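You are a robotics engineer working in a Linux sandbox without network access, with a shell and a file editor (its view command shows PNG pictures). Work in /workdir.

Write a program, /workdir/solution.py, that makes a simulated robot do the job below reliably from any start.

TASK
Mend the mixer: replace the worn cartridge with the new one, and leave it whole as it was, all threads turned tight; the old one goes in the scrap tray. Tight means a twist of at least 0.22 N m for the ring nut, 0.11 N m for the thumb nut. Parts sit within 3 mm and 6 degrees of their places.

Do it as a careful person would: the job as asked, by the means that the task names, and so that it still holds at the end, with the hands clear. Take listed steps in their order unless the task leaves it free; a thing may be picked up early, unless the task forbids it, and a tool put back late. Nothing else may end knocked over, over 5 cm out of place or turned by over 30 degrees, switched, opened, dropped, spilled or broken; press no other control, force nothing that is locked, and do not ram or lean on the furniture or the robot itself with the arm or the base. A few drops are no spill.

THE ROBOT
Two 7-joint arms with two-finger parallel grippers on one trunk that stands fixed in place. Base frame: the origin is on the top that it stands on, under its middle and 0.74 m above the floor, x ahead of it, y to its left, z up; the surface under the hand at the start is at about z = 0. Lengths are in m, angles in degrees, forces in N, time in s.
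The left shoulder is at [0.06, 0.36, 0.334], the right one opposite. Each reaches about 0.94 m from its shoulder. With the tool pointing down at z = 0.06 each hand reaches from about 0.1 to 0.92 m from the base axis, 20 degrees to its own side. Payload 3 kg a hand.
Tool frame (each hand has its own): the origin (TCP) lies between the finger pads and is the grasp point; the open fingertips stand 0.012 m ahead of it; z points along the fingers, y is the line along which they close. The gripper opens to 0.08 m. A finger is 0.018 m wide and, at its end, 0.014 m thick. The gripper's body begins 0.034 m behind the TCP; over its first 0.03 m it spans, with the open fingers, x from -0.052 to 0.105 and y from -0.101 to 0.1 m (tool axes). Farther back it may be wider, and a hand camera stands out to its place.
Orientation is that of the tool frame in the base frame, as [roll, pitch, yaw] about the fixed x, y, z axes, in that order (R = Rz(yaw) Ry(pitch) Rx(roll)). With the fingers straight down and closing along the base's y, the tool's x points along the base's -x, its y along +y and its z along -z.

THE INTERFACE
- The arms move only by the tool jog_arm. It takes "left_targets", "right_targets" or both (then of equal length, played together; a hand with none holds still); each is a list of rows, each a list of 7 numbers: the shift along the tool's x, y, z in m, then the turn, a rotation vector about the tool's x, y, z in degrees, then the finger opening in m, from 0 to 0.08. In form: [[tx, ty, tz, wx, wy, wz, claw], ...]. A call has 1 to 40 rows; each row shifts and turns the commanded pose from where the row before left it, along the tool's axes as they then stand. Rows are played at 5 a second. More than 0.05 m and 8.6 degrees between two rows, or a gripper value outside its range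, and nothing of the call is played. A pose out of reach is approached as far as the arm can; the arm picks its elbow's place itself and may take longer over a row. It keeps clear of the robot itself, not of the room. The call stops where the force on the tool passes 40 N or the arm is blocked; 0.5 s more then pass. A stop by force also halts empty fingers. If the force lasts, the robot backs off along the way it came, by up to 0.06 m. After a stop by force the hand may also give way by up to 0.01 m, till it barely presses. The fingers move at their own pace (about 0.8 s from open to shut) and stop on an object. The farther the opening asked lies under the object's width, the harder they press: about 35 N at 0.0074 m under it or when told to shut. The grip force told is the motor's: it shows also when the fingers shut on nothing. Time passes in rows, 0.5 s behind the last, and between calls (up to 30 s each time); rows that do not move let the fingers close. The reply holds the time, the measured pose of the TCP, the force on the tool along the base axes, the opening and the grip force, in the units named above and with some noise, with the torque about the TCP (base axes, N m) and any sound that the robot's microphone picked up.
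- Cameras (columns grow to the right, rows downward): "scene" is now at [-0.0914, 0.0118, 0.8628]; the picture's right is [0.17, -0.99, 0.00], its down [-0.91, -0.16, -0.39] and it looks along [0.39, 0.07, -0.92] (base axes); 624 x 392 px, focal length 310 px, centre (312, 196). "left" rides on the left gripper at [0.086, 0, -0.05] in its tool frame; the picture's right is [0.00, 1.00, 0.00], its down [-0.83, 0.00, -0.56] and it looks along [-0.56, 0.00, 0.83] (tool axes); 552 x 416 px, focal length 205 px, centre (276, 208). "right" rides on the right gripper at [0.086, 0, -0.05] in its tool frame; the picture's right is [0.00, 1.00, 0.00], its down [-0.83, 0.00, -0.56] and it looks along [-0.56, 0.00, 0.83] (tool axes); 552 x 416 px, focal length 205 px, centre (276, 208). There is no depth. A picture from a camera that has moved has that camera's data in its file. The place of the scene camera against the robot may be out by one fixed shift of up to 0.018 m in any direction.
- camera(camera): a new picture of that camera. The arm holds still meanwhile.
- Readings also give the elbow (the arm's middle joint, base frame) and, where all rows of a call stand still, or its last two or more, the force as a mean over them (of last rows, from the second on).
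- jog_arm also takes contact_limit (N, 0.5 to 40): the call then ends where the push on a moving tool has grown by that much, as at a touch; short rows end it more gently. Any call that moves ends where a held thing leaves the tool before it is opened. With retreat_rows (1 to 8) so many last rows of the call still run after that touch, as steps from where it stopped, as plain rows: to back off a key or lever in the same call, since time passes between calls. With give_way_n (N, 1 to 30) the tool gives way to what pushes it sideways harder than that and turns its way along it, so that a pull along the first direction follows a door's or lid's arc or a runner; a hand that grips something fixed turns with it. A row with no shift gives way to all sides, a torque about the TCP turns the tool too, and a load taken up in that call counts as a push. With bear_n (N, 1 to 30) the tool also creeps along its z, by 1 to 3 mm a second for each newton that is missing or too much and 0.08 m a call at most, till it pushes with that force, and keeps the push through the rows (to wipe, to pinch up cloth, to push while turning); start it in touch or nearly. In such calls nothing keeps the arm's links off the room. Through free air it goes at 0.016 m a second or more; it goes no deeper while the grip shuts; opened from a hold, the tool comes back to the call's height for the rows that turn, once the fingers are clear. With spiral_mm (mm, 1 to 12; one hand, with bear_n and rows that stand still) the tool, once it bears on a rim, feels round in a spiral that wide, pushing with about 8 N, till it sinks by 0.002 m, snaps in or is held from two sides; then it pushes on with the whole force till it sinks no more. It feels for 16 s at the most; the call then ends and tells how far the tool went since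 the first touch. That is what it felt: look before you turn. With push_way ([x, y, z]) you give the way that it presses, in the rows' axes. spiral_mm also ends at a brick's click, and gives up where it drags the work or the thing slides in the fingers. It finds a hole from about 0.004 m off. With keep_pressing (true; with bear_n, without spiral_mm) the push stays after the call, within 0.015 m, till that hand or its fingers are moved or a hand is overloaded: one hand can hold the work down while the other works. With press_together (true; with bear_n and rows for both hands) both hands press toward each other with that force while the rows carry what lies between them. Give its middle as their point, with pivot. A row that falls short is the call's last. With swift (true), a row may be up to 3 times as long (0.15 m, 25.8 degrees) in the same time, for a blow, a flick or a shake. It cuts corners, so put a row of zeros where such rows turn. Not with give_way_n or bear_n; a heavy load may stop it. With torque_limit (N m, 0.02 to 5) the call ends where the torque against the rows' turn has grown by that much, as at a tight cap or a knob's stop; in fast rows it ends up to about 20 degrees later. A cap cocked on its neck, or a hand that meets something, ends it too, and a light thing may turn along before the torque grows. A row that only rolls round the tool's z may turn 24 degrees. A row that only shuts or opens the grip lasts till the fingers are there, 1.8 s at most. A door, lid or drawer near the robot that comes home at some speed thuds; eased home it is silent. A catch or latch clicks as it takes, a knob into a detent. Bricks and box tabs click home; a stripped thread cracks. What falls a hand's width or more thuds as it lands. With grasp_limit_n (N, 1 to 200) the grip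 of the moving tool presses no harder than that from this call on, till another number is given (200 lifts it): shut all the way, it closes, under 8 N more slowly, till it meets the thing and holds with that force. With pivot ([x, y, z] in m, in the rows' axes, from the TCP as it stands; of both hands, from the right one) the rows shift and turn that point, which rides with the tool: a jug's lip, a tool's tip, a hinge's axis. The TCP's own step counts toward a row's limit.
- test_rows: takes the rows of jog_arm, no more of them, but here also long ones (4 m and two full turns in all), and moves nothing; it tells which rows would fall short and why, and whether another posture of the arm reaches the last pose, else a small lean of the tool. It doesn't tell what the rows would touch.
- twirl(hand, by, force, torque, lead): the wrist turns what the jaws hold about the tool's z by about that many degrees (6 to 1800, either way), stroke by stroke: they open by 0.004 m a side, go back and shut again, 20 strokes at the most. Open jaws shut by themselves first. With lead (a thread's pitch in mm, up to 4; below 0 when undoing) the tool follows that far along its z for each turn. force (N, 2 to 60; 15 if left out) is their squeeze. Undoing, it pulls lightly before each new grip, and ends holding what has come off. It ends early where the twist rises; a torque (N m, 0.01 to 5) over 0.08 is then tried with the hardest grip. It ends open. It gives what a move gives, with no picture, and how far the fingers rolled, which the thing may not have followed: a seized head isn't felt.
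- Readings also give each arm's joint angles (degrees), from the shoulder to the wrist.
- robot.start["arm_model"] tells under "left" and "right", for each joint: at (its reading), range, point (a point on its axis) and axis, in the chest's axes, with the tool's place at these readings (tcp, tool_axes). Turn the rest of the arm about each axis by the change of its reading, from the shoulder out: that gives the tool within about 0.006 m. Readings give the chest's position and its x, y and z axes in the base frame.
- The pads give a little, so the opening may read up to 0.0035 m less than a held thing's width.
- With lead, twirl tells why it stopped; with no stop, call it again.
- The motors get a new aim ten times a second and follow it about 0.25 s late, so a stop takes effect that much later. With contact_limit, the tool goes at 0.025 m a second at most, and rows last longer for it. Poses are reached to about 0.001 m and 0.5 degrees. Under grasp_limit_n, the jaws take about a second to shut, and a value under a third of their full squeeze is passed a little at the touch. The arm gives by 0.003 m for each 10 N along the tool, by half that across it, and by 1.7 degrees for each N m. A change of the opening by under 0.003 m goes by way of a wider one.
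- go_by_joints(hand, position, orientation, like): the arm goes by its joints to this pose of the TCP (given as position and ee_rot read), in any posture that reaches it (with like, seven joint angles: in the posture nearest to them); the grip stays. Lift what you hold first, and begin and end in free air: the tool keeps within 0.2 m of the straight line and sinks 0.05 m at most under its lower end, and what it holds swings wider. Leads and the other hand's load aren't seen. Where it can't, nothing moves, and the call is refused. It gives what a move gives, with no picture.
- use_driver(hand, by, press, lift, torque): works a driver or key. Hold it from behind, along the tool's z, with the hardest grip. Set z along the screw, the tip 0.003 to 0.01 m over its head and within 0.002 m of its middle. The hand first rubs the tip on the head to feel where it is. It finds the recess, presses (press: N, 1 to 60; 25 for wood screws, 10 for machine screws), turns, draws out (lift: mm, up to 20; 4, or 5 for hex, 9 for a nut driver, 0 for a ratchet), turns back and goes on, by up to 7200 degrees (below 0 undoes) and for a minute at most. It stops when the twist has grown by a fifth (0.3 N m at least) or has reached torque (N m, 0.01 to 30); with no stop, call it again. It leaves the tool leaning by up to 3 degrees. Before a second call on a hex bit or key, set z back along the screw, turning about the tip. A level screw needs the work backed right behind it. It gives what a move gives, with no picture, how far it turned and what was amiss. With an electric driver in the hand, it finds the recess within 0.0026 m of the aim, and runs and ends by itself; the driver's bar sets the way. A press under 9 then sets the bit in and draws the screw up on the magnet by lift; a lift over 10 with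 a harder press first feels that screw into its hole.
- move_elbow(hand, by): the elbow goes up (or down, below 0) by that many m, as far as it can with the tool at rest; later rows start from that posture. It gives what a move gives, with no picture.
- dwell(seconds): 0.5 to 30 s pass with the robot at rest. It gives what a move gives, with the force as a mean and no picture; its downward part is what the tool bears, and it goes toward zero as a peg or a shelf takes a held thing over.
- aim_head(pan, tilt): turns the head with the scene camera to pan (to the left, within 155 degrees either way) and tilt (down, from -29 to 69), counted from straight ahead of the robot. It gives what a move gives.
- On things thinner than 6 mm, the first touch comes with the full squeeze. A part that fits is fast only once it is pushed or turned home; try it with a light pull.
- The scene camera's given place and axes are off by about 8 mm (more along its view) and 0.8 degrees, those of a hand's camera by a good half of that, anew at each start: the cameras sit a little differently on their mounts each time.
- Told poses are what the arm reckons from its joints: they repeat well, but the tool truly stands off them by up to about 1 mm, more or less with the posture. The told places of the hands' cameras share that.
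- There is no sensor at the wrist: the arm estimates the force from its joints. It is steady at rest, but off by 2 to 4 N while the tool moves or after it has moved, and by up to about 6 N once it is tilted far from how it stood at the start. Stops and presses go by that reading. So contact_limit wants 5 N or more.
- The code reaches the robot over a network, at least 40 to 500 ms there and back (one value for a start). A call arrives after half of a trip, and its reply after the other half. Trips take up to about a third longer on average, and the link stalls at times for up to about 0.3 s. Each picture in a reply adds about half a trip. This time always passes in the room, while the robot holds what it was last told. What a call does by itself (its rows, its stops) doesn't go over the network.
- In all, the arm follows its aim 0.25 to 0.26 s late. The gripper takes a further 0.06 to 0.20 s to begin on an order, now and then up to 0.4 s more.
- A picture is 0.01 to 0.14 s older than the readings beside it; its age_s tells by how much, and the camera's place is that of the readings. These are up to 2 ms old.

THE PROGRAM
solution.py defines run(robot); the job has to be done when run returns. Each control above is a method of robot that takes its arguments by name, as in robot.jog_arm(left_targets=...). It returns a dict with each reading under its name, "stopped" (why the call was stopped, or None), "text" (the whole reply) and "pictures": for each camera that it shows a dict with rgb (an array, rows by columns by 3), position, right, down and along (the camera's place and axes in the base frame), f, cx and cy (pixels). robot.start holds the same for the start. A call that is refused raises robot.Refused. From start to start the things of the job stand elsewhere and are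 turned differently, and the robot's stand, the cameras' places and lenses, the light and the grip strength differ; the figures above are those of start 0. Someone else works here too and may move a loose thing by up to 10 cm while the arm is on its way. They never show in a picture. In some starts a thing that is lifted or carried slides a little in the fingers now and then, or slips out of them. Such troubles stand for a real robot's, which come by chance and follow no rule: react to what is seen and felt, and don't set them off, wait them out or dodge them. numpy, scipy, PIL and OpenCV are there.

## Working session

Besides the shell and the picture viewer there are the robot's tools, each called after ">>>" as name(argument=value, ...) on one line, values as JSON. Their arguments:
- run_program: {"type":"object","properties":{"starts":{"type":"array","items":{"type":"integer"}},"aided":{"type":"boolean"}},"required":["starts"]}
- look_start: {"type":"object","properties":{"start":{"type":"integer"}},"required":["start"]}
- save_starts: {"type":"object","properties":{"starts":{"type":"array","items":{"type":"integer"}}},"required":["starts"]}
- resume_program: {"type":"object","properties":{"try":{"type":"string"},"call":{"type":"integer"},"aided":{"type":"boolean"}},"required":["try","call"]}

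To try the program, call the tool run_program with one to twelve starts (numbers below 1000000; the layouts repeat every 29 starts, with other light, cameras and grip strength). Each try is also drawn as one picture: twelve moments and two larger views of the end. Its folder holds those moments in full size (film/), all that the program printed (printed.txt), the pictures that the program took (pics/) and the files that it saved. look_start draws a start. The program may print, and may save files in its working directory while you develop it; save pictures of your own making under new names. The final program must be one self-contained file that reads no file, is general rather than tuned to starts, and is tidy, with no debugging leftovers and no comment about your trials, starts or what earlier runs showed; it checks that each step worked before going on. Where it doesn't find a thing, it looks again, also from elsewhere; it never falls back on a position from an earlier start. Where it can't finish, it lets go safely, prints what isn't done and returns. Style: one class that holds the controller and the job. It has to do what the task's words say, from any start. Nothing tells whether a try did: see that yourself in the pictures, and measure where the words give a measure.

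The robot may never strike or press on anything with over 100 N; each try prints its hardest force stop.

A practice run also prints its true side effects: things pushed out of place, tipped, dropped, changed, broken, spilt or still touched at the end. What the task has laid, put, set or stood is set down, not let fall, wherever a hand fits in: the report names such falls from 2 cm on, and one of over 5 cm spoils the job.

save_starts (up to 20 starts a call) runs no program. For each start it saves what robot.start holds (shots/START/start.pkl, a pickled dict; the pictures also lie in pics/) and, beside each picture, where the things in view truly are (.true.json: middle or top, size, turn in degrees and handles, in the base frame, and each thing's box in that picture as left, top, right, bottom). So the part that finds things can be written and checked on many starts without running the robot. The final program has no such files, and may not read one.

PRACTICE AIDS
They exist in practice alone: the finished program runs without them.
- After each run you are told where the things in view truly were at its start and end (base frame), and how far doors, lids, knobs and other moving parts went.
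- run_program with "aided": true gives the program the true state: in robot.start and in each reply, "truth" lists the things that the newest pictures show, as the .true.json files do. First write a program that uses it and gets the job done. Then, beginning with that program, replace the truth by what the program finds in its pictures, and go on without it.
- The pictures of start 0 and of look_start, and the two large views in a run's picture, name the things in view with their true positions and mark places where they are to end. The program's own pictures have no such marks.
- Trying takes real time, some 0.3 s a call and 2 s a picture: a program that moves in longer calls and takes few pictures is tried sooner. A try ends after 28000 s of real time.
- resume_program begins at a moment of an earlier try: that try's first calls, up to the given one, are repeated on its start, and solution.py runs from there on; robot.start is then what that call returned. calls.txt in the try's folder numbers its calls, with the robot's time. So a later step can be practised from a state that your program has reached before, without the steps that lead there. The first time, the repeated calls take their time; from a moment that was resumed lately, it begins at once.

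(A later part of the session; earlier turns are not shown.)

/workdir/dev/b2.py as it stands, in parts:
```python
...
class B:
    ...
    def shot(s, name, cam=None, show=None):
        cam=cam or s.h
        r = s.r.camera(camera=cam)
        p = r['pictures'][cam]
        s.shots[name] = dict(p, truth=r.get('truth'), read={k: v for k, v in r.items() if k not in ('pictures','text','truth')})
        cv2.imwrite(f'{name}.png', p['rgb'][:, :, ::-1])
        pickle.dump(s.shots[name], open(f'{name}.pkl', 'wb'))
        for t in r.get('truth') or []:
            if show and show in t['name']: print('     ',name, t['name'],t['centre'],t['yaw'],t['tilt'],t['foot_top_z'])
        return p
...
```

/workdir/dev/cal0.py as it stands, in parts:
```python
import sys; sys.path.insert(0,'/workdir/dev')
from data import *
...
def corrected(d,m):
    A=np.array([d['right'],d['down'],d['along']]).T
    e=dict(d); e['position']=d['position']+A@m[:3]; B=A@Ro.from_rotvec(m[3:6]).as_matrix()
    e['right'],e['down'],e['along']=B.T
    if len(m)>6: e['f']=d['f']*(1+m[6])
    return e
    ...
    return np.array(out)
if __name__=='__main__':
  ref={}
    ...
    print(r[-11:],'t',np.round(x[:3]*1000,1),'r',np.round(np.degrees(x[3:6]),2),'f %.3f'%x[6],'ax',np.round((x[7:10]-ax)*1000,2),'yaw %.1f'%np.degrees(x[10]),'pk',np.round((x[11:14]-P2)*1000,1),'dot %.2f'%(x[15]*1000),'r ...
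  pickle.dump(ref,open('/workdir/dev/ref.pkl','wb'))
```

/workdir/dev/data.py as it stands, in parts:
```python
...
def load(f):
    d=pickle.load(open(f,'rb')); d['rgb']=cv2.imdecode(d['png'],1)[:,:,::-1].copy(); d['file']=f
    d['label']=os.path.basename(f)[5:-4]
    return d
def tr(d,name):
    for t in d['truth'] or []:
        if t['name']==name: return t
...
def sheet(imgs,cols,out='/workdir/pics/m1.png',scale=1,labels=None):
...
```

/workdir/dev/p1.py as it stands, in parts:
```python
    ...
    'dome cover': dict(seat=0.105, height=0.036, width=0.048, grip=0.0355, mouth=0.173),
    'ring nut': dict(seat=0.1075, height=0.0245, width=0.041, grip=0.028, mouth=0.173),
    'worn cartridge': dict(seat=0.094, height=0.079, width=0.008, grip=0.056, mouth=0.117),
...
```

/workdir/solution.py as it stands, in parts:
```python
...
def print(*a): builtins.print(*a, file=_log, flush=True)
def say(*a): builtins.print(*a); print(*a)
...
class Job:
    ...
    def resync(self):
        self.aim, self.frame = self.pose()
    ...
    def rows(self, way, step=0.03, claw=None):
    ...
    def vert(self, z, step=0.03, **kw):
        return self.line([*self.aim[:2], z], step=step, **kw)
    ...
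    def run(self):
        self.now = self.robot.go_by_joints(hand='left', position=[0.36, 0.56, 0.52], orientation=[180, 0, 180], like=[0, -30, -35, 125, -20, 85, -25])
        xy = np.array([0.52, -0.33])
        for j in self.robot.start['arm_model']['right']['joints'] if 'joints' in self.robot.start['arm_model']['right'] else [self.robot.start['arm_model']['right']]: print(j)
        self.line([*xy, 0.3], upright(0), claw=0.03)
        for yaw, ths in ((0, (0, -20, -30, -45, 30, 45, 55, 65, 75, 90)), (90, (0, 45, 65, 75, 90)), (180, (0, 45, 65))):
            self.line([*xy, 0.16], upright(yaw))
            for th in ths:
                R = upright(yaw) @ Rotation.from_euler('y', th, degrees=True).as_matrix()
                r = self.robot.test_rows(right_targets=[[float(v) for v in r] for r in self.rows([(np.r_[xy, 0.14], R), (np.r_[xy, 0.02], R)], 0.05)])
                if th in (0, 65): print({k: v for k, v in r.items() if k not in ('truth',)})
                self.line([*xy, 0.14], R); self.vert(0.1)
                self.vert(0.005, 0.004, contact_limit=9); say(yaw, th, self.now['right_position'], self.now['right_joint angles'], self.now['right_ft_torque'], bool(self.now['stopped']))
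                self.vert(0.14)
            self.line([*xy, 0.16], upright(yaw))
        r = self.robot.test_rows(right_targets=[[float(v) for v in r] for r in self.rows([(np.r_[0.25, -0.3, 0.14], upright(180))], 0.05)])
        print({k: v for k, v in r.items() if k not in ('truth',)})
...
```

```bash
cd /workdir && sed -i 's/((0, (0, -20, -30, -45, 30, 45, 55, 65, 75, 90)), (90, (0, 45, 65, 75, 90)), (180, (0, 45, 65)))/((0, (-25, -30, 45, 55, 60, 65, 70, 80, 90)), (90, (-25, -30, -40, 45, 55, 65, 75, 90)))/; s/xy = np.array(\[0.52, -0.33\])/xy = np.array([0.56, -0.33])/' solution.py && python3 - <<'E'
s=open('/workdir/solution.py').read()
s=s.replace("                if th in (0, 65): print({k: v for k, v in r.items() if k not in ('truth',)})\n","                if 'short' in r['text']: say(yaw, th, r['text']); continue\n")
s=s.replace("                self.vert(0.14)\n","                self.resync(); self.vert(0.14)\n")
s=s.replace("        r = self.robot.test_rows(right_targets=[[float(v) for v in r] for r in self.rows([(np.r_[0.25","        for by in (-0.1, 0.3):\n            self.now = self.robot.move_elbow(hand='right', by=by); say(self.now['time_s'], self.now['right_position'], self.now['right_joint angles'], self.now['right_elbow'], self.now['stopped'])\n        r = self.robot.test_rows(right_targets=[[float(v) for v in r] for r in self.rows([(np.r_[0.25")
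s=s.replace(", self.now['right_ft_torque'], bool(",", bool(")
open('/workdir/solution.py','w').write(s)
E
```

```text
(no output)
```

>>> run_program(starts=[13], aided=true)

```text
start 13: the program ran to its end; ended at 190 s after 90 calls; force stops 0; side effects: none; picture: runs/027_start13/film.png
truly, at the start (base frame, m): new cartridge middle [0.197, 0.091, 0.04], turned -84.0 degrees; dome cover middle [0.322, 0.23, 0.123], turned -90.0 degrees; mixer handle middle [0.289, 0.23, 0.156], turned -90.0 degrees; thumb nut middle [0.322, 0.23, 0.174], turned -90.0 degrees; scrap top [0.352, -0.011, 0.004], turned 167.0 degrees; leaflet middle [0.562, 0.349, 0.133], turned -93.0 degrees; scrap tray middle [0.352, -0.011, 0.014], turned 167.0 degrees
truly, at the end (base frame, m): new cartridge middle [0.197, 0.091, 0.04], turned -84.0 degrees; dome cover middle [0.322, 0.23, 0.123], turned -90.0 degrees; mixer handle middle [0.289, 0.23, 0.156], turned -90.0 degrees; thumb nut middle [0.322, 0.23, 0.174], turned -90.0 degrees; scrap top [0.352, -0.011, 0.004], turned 167.0 degrees; scrap tray middle [0.352, -0.011, 0.014], turned 167.0 degrees
0 -25 [0.5585, -0.3306, 0.0152] [6.1, 34.2, -1.6, 145.1, 2.8, -24.2, 2.4] True
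0 -30 [0.5607, -0.3299, 0.0156] [8.7, 36.9, -3.8, 145.6, 2.1, -32.3, 4.2] True
0 45 [0.562, -0.3291, 0.1371] [14.6, 32.3, -13.4, 102.4, 7.7, 86.4, -2.9] True
0 55 [0.5525, -0.3274, 0.0157] [13.2, 44.2, -10.9, 102.9, 9.8, 73.7, -3.9] True
0 60 [0.5399, -0.3259, 0.0155] [12.0, 45.0, -9.7, 102.2, 9.1, 77.3, -3.4] True
0 65 [0.5323, -0.3286, 0.0157] [10.8, 45.8, -8.7, 101.3, 8.2, 80.2, -3.2] True
0 70 [0.5222, -0.3273, 0.0151] [10.0, 46.5, -7.7, 100.8, 7.5, 82.9, -2.5] True
0 80 [0.5111, -0.327, 0.0155] [9.2, 47.6, -6.7, 99.8, 6.8, 86.5, -2.0] True
0 90 right hand would fall short: row 6, 7, 8 (row 6: the arm is stretched; short by 0.008 m and 0.0 degrees; no clear posture reaches the last pose from here; it does with the tool turned by [0.0, -21.0, -21.0] degrees about the base axes)
90 -25 [0.5597, -0.3302, 0.0153] [-8.3, 31.0, 8.3, 129.8, 47.4, 28.6, -135.2] True
90 -30 [0.5603, -0.3304, 0.0155] [-11.2, 31.7, 9.4, 128.6, 51.4, 32.6, -139.8] True
90 -40 [0.5595, -0.3304, 0.0243] [-15.4, 32.5, 9.7, 126.7, 57.0, 42.6, -147.1] True
90 45 [0.56, -0.3297, 0.0153] [23.2, 36.4, -8.5, 122.0, -52.6, 50.7, -29.5] True
90 55 [0.5597, -0.3312, 0.0169] [25.7, 39.7, -7.8, 118.5, -55.6, 60.5, -26.0] True
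90 65 [0.5604, -0.3302, 0.0284] [28.5, 42.9, -7.5, 114.6, -56.7, 71.2, -24.1] True
90 75 [0.5598, -0.3305, 0.0392] [31.4, 46.8, -7.8, 110.7, -57.8, 81.6, -23.0] True
90 90 [0.5598, -0.3296, 0.0523] [35.5, 53.5, -9.3, 105.1, -59.8, 94.5, -22.5] True
187.8 [0.5601, -0.3309, 0.1598] [-76.9, 48.8, 81.7, 132.2, -60.9, 58.5, -45.9] [0.1951, -0.5809, 0.5329] None
189.8 [0.56, -0.3304, 0.1604] [-52.0, 14.1, 54.2, 136.5, -19.1, 36.7, -72.8] [0.189, -0.416, 0.629] None
```

```bash
cd /workdir && grep -v "^{" runs/027_start13/log.txt | cut -c1-330 | head -30; sed -n 8,22p runs/027_start13/calls.txt
```

```text
0 -25 [0.5585, -0.3306, 0.0152] [6.1, 34.2, -1.6, 145.1, 2.8, -24.2, 2.4] True
0 -30 [0.5607, -0.3299, 0.0156] [8.7, 36.9, -3.8, 145.6, 2.1, -32.3, 4.2] True
[STOP] t=31.2 p=[0.5578, -0.3296, 0.1421] e=[0. 0. 0.] F=[-2.2, 0.2, 1.7] gap=0.0304 gf=0.0  [14.7, 32.1, -13.6, 102.2, 7.5, 88.2, -2.8]  row 10: the arm was blocked (hand on something outside)
stopped in row 10 (right hand): the arm was blocked (hand on something outside); the commanded pose is now the measured one
[STOP] t=32.3 p=[0.5603, -0.3296, 0.1393] e=[0. 0. 0.] F=[-2.5, -0.7, 1.5] gap=0.0304 gf=0.0  [14.7, 32.2, -13.5, 102.3, 7.6, 87.2, -2.9]  row 2: the arm was blocked (hand on something outside)
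stopped in row 2 (right hand): the arm was blocked (hand on something outside); the commanded pose is now the measured one
[STOP] t=33.6 p=[0.562, -0.3291, 0.1371] e=[0. 0. 0.] F=[-2.1, 0.2, 2.5] gap=0.0304 gf=0.0  [14.6, 32.3, -13.4, 102.4, 7.7, 86.4, -2.9]  row 3: the arm was blocked (hand on something outside)
stopped in row 3 (right hand): the arm was blocked (hand on something outside); the commanded pose is now the measured one
0 45 [0.562, -0.3291, 0.1371] [14.6, 32.3, -13.4, 102.4, 7.7, 86.4, -2.9] True
[STOP] t=36.2 p=[0.5612, -0.3292, 0.141] e=[0. 0. 0.] F=[-1.1, 2.5, 1.5] gap=0.0304 gf=0.1  [14.6, 32.0, -13.4, 102.4, 7.6, 87.1, -2.8]  row 2: the arm was blocked (hand on something outside)
stopped in row 2 (right hand): the arm was blocked (hand on something outside); the commanded pose is now the measured one
[STOP] t=38.1 p=[0.5513, -0.3283, 0.1383] e=[0. 0. 0.] F=[-2.2, 0.9, 3.2] gap=0.0304 gf=0.0  [14.9, 30.2, -13.4, 105.6, 7.5, 84.8, -2.7]  row 2: the arm was blocked (hand on something outside)
stopped in row 2 (right hand): the arm was blocked (hand on something outside); the commanded pose is now the measured one
0 55 [0.5525, -0.3274, 0.0157] [13.2, 44.2, -10.9, 102.9, 9.8, 73.7, -3.9] True
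[STOP] t=49.8 p=[0.5509, -0.3278, 0.1432] e=[0. 0. 0.] F=[-2.0, -1.1, 3.0] gap=0.0304 gf=0.0  [13.3, 32.3, -11.9, 101.9, 7.1, 90.4, -2.4]  row 3: the arm was blocked (hand on something outside)
stopped in row 3 (right hand): the arm was blocked (hand on something outside); the commanded pose is now the measured one
[STOP] t=52.2 p=[0.5394, -0.3267, 0.1255] e=[0. 0. 0.] F=[-0.3, 0.5, 2.5] gap=0.0304 gf=0.0  [13.4, 32.2, -11.6, 105.1, 7.3, 87.0, -2.6]  row 2: the arm was blocked (hand on something outside)
stopped in row 2 (right hand): the arm was blocked (hand on something outside); the commanded pose is now the measured one
0 60 [0.5399, -0.3259, 0.0155] [12.0, 45.0, -9.7, 102.2, 9.1, 77.3, -3.4] True
[STOP] t=62.6 p=[0.5428, -0.3265, 0.1418] e=[0. 0. 0.] F=[-1.7, 1.6, 2.8] gap=0.0304 gf=0.2  [12.1, 33.0, -10.5, 101.5, 6.7, 92.7, -2.1]  row 2: the arm was blocked (hand on something outside)
stopped in row 2 (right hand): the arm was blocked (hand on something outside); the commanded pose is now the measured one
[STOP] t=64.5 p=[0.5303, -0.3266, 0.14] e=[0. 0. 0.] F=[0.7, -0.9, 1.7] gap=0.0304 gf=0.0  [12.3, 31.3, -10.5, 104.7, 6.6, 91.1, -2.1]  row 2: the arm was blocked (hand on something outside)
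stopped in row 2 (right hand): the arm was blocked (hand on something outside); the commanded pose is now the measured one
0 65 [0.5323, -0.3286, 0.0157] [10.8, 45.8, -8.7, 101.3, 8.2, 80.2, -3.2] True
[STOP] t=76.3 p=[0.5222, -0.328, 0.1412] e=[0. 0. 0.] F=[-1.1, 1.8, 2.3] gap=0.0304 gf=0.1  [11.2, 32.0, -9.4, 103.9, 6.0, 94.1, -1.7]  row 2: the arm was blocked (hand on something outside)
stopped in row 2 (right hand): the arm was blocked (hand on something outside); the commanded pose is now the measured one
0 70 [0.5222, -0.3273, 0.0151] [10.0, 46.5, -7.7, 100.8, 7.5, 82.9, -2.5] True
[STOP] t=87.7 p=[0.511, -0.327, 0.1452] e=[0. 0. 0.] F=[-1.5, 1.6, 2.8] gap=0.0304 gf=0.1  [10.3, 32.7, -8.2, 103.3, 5.5, 97.9, -1.2]  row 2: the arm was blocked (hand on something outside)
stopped in row 2 (right hand): the arm was blocked (hand on something outside); the commanded pose is now the measured one
0 80 [0.5111, -0.327, 0.0155] [9.2, 47.6, -6.7, 99.8, 6.8, 86.5, -2.0] True
8 17.6 s jog_arm
9 17.9 s test_rows
10 18.9 s jog_arm
11 20.1 s jog_arm
12 25.6 s jog_arm
13 27.5 s jog_arm
14 27.8 s test_rows
15 31.2 s jog_arm
16 32.3 s jog_arm
17 33.6 s jog_arm
18 34.8 s jog_arm
19 35.1 s test_rows
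20 36.2 s jog_arm
21 38.1 s jog_arm
22 45.7 s jog_arm
```

View /workdir/runs/027_start13/film.png

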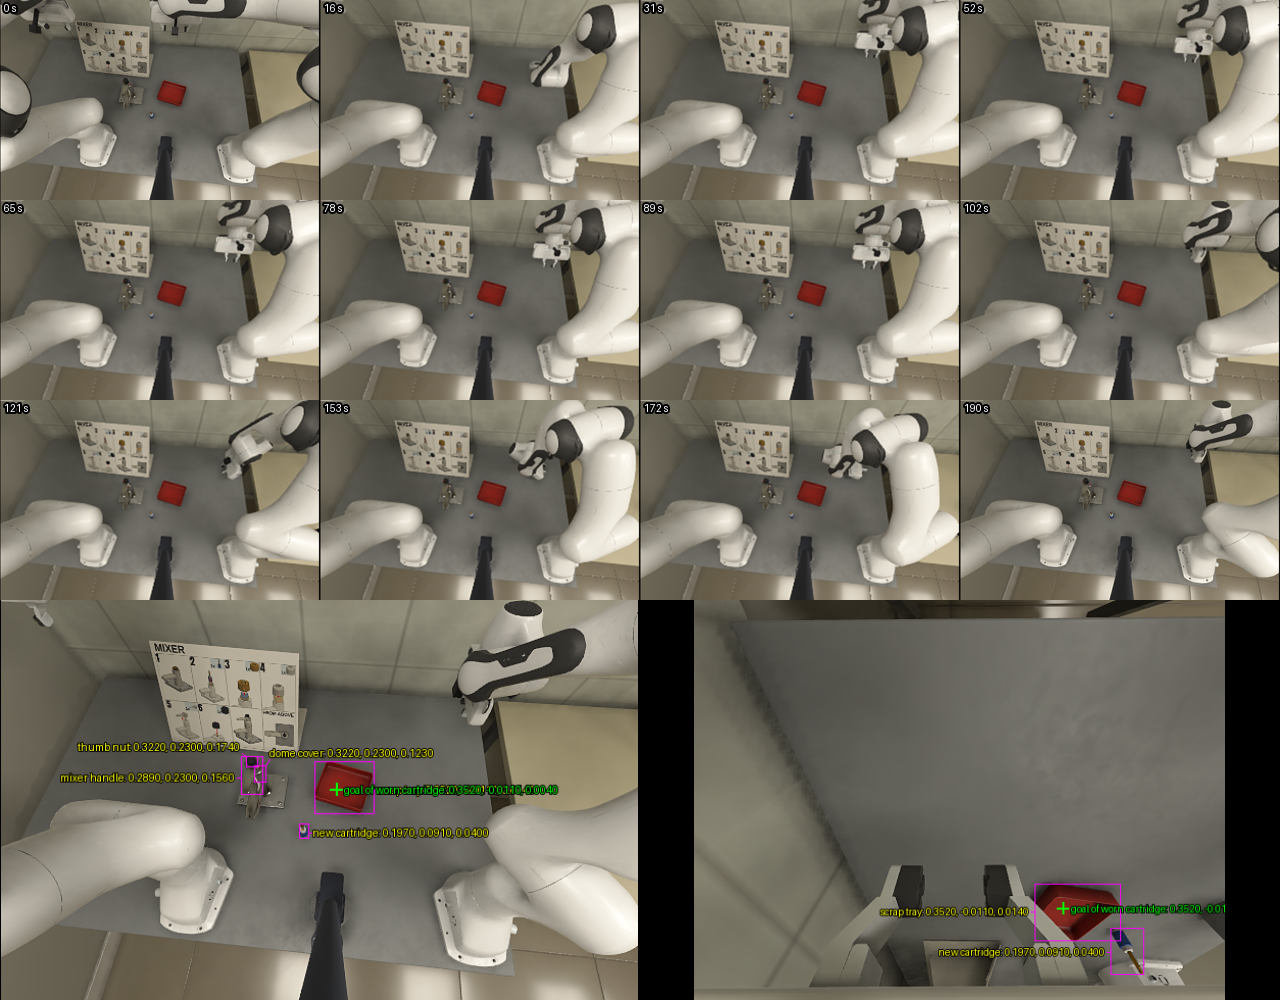

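```bash
cd /workdir && cat > dev/vis.py <<'E'
import numpy as np, cv2
from scipy.spatial.transform import Rotation
from scipy import ndimage

def spin(axis, deg):
    return Rotation.from_euler(axis, deg, degrees=True).as_matrix()

def ring(r, z, a, b, crease, centre=(0, 0), n=32):
    """Edge pieces of a circle between faces with the profile normals a and b."""
    t = (np.arange(n) + 0.5) * 2 * np.pi / n
    out, up = np.c_[np.cos(t), np.sin(t), 0 * t], np.array([0, 0, 1.0])
    return np.c_[r * out + [*centre, z], np.cross(up, out) * r * 2 * np.pi / n,
                 a[0] * out + a[1] * up, b[0] * out + b[1] * up, np.full(n, crease)]

def lathe(profile, n=32):
    pts = np.array([p[:2] for p in profile], float)
    step = np.diff(pts, axis=0)
    normal = np.c_[step[:, 1], -step[:, 0]] / np.linalg.norm(step, axis=1)[:, None]
    faces = np.vstack([[0, -1], normal, [0, 1]])
    out = [ring(r, z, faces[i], faces[i + 1], c) for i, (r, z, c) in enumerate(profile) if c >= 0]
    t = np.arange(n) * 2 * np.pi / n
    def turned(v, t): return np.c_[v[0] * np.cos(t), v[0] * np.sin(t), np.full(n, v[1])]
    for p, s, m in zip(pts, step, normal):
        k = int(abs(s[1]) / 0.004 + 0.5)
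        for i in range(k):
            out.append(np.c_[turned(p + s * (i + 0.5) / k, t), turned(s / k, t), turned(m, t - np.pi / n), turned(m, t + np.pi / n), np.zeros(n)])
    return np.vstack(out)

def mark(r, z, side, centre=(0, 0), n=16):
    return ring(r, z, (0, side), (0, side), 1, centre, n)

def edge_maps(rgb, g0=0.02):
    im = rgb.astype(np.float32) / np.median(rgb)
    im = cv2.GaussianBlur(np.sqrt(im + 0.02) * 2, (0, 0), 0.8)
    gx, gy = (cv2.Sobel(im, -1, *d, scale=1 / 8) for d in ((1, 0), (0, 1)))
    xx, yy, xy = (gx * gx).mean(2), (gy * gy).mean(2), (gx * gy).mean(2)
    norm = cv2.dilate(xx + yy, np.ones((3, 3))) + g0 ** 2
    return np.dstack([(xx - yy) / norm, 2 * xy / norm])

def sample(maps, uv):
    shape = uv.shape[:-1]
    flat = uv.reshape(-1, 2).astype(np.float32)
    pad = -len(flat) % 1024
    flat = np.vstack([flat, np.zeros((pad, 2), np.float32)]).reshape(-1, 1024, 2)
    out = cv2.remap(maps, flat, None, cv2.INTER_LINEAR)
    return out.reshape(-1, *maps.shape[2:])[:flat.shape[0] * 1024 - pad].reshape(*shape, *maps.shape[2:])

def project(d, P):
    q = (P - d['position']) @ np.array([d['right'], d['down'], d['along']]).T
    return q[..., :2] / np.maximum(q[..., 2:], 0.005) * d['f'] + [d['cx'], d['cy']]

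def visible(model, R, p, eye):
    P = model[:, :3] @ R.T
    v = eye - p - P
    a, b = (((model[:, i:i + 3] @ R.T) * v).sum(1) > 0 for i in (6, 9))
    keep = (a != b) | (a & (model[:, 12] > 0))
    return P[keep], model[keep, 3:6] @ R.T

def score(d, maps, model, R, places):
    places = np.atleast_2d(places)
    P, T = visible(model, R, places.mean(0), d['position'])
    uv = project(d, places[:, None] + P)
    t = project(d, places[:, None] + P + T) - uv
    w = np.linalg.norm(t, axis=2) + 1e-9
    m = sample(maps, uv)
    e = (m[..., 0] * (t[..., 1] ** 2 - t[..., 0] ** 2) - m[..., 1] * 2 * t[..., 0] * t[..., 1]) / w ** 2
    return (w * np.maximum(e, -0.1)).sum(1) / w.sum(1)

def overlay(d, model, R, p, w=130, k=4, centre=None):
    P, T = visible(model, R, p, d['position'])
    c = project(d, p + P.mean(0) if centre is None else centre).round()
    im = cv2.resize(cv2.getRectSubPix(d['rgb'], (w + 1, w + 1), tuple(map(float, c))), None, fx=k, fy=k, interpolation=cv2.INTER_CUBIC)
    im = np.clip(im * (110 / np.median(d['rgb'])), 0, 255).astype(np.uint8)
    for u in (project(d, p + P) - c + w / 2 + 0.5) * k - 0.5:
        cv2.circle(im, tuple(int(round(x)) for x in u), 1, (0, 255, 0), -1)
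    return im[::-1, ::-1].copy()
E
cat > dev/geo.py <<'E'
import sys; sys.path.insert(0,'/workdir/dev')
from cal0 import *
from vis import *
from scipy.optimize import minimize
ref=pickle.load(open('/workdir/dev/ref.pkl','rb'))
good=[r for r in ref if r[-11:].strip('/') in '022_start1 022_start25 023_start10 023_start12 023_start2 023_start20 023_start28 023_start6 023_start7 023_start9 024_start17 024_start19 024_start26 024_start27'.split()]
G={
 'thumb nut':([12.2,17.0],lambda g:lathe([(g[0],0,1),(g[0],g[1],1)])),
 'ring nut':([20.3,24.5,9.0],lambda g:np.vstack([lathe([(g[0],0,1),(g[0],g[1],1)]),mark(g[2],g[1],1,n=24)])),
 'dome cover':([23.7,26,21.5,32,15,35.7,10.5,36],lambda g:np.vstack([lathe([(g[0],0,1),(g[0],g[1],0),(g[2],g[3],0),(g[4],g[5],0)]),mark(g[6],g[7],1,n=24)])),
 'new cartridge':([12.3,2.5,31,8.5,40,4,79],lambda g:np.vstack([lathe([(g[0],0,1),(g[0],g[1],1),(g[0],g[2],1),(g[3],g[2],-1),(g[3],g[4],1),(g[5],g[4],-1),(g[5],g[6],1)])])),
 'mixer handle':([21.5,19,19.5,22,4.3,15.2,2.7],lambda g:np.vstack([lathe([(g[0],0,1),(g[0],g[1],0),(g[2],g[3],0)]),mark(g[4],g[3],1),mark(g[6],g[3],1,(0,g[5])),mark(g[6],g[3],1,(0,-g[5]))])),
}
def refine(d,maps,M,R,p,dims=(0,1),span=0.003):
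    for s in (span,span/3,span/9,span/27):
        g=np.stack(np.meshgrid(*[np.linspace(-s,s,7) if i in dims else [0] for i in range(3)]),-1).reshape(-1,3)+p
        sc=score(d,maps,M,R,g); p=g[sc.argmax()]
    return p,sc.max()
if __name__=='__main__':
  ims=[]
  for nm,(g0,mk) in G.items():
    key=nm.replace(' ',''); obs=[]
    for r in good:
        for pre in ('near','far','left','up','over','grip2','off'):
            f=glob.glob(f'{r}/v*_{pre}_{key}.pkl')
            if not f: continue
            d=corrected(load(f[0]),ref[r]); t=tr(d,nm)
            if t is None or t['tilt']>1: continue
            a=np.radians(t['yaw']+90); p=np.array([*t['centre'][:2],t['foot_top_z'][0]])
            if 'handle' in nm: p[:2]+=0.033*np.array([np.cos(a),np.sin(a)])
            obs.append([d,edge_maps(d['rgb']),spin('z',t['yaw']+90),p,pre,p.copy()])
    g=np.array(g0)/1000
    for it in range(3):
        M=mk(g)
        for o in obs: o[3],s=refine(o[0],o[1],M,o[2],o[5],(0,1),0.002); o[6:]=[s]
        for i in range(len(g)):
            c=[]
            for dv in np.linspace(-0.0006,0.0006,7):
                h=g.copy(); h[i]+=dv; M=mk(h)
                c.append((np.mean([score(o[0],o[1],M,o[2],o[3])[0] for o in obs]),h))
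            g=max(c,key=lambda x:x[0])[1]
    print(nm,np.round(g*1000,1))
    M=mk(g)
    for pre in ('near','far','left','up','over'):
        oo=[o for o in obs if o[4]==pre]
        if not oo: continue
        e=np.array([o[3]-o[5] for o in oo])*1000
        print('  ',pre,'score %.2f min %.2f'%(np.mean([o[6] for o in oo]),min(o[6] for o in oo)),'err mean',e.mean(0)[:2].round(2),'sd',e.std(0)[:2].round(2))
        if pre in('near','up','far'): o=oo[0]; ims.append(overlay(o[0],M,o[2],o[3],110,3))
  sheet([ims[i*3+j] for j in range(3) for i in range(5)],5,scale=0.9)
E
time python3 dev/geo.py
```

```text
thumb nut [12.2 16.8]
   near score 0.40 min 0.36 err mean [-0.04 -0.37] sd [0.91 0.54]
   far score 0.56 min 0.53 err mean [-0.2  -0.19] sd [1.06 0.64]
   left score 0.42 min 0.38 err mean [-0.39 -0.35] sd [1.14 0.57]
   up score 0.34 min 0.31 err mean [ 0.14 -0.42] sd [1.01 0.86]
   over score 0.33 min 0.29 err mean [ 0.26 -0.63] sd [0.9  0.76]
ring nut [20.1 24.3  9.4]
   near score 0.63 min 0.24 err mean [-0.2   0.02] sd [0.85 0.6 ]
   far score 0.70 min 0.64 err mean [-0. -0.] sd [1.1  0.62]
   left score 0.69 min 0.63 err mean [-0.13 -0.1 ] sd [0.84 0.6 ]
   up score 0.57 min 0.49 err mean [-0.28 -0.23] sd [0.71 0.75]
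   over score 0.54 min 0.42 err mean [ 0.02 -0.22] sd [0.75 0.63]
dome cover [23.7 27.2 21.7 32.  14.6 35.5 10.5 35.8]
   near score 0.55 min 0.46 err mean [-0.99 -0.14] sd [0.55 0.73]
   far score 0.47 min 0.41 err mean [-0.85 -0.24] sd [0.72 0.9 ]
   left score 0.54 min 0.49 err mean [-0.91 -0.02] sd [0.56 0.63]
   up score 0.43 min 0.34 err mean [-1.09 -0.34] sd [0.78 0.67]
   over score 0.39 min 0.31 err mean [-0.85 -0.28] sd [1.03 0.69]
new cartridge [12.3  0.7 31.4  9.3 40.2  3.6 77.4]
   near score 0.49 min 0.46 err mean [ 0.27 -0.36] sd [1.11 1.13]
   far score 0.46 min 0.41 err mean [-0.25 -0.18] sd [1.15 0.82]
   up score 0.43 min 0.38 err mean [0.61 0.15] sd [1.49 1.26]
   over score 0.43 min 0.39 err mean [ 0.57 -0.15] sd [1.37 0.38]
mixer handle [20.3 18.  19.5 22.   4.1 15.2  2.9]
   near score 0.49 min 0.46 err mean [ 0.12 -0.17] sd [0.73 0.56]
   far score 0.50 min 0.40 err mean [ 0.01 -0.06] sd [0.69 0.56]
   left score 0.51 min 0.48 err mean [ 0.22 -0.19] sd [0.68 0.45]
   up score 0.49 min 0.36 err mean [ 0.04 -0.25] sd [1.41 0.37]
   over score 0.45 min 0.36 err mean [ 0.21 -0.15] sd [1.09 0.45]
real	0m20.578s
user	0m20.213s
sys	0m0.424s
```

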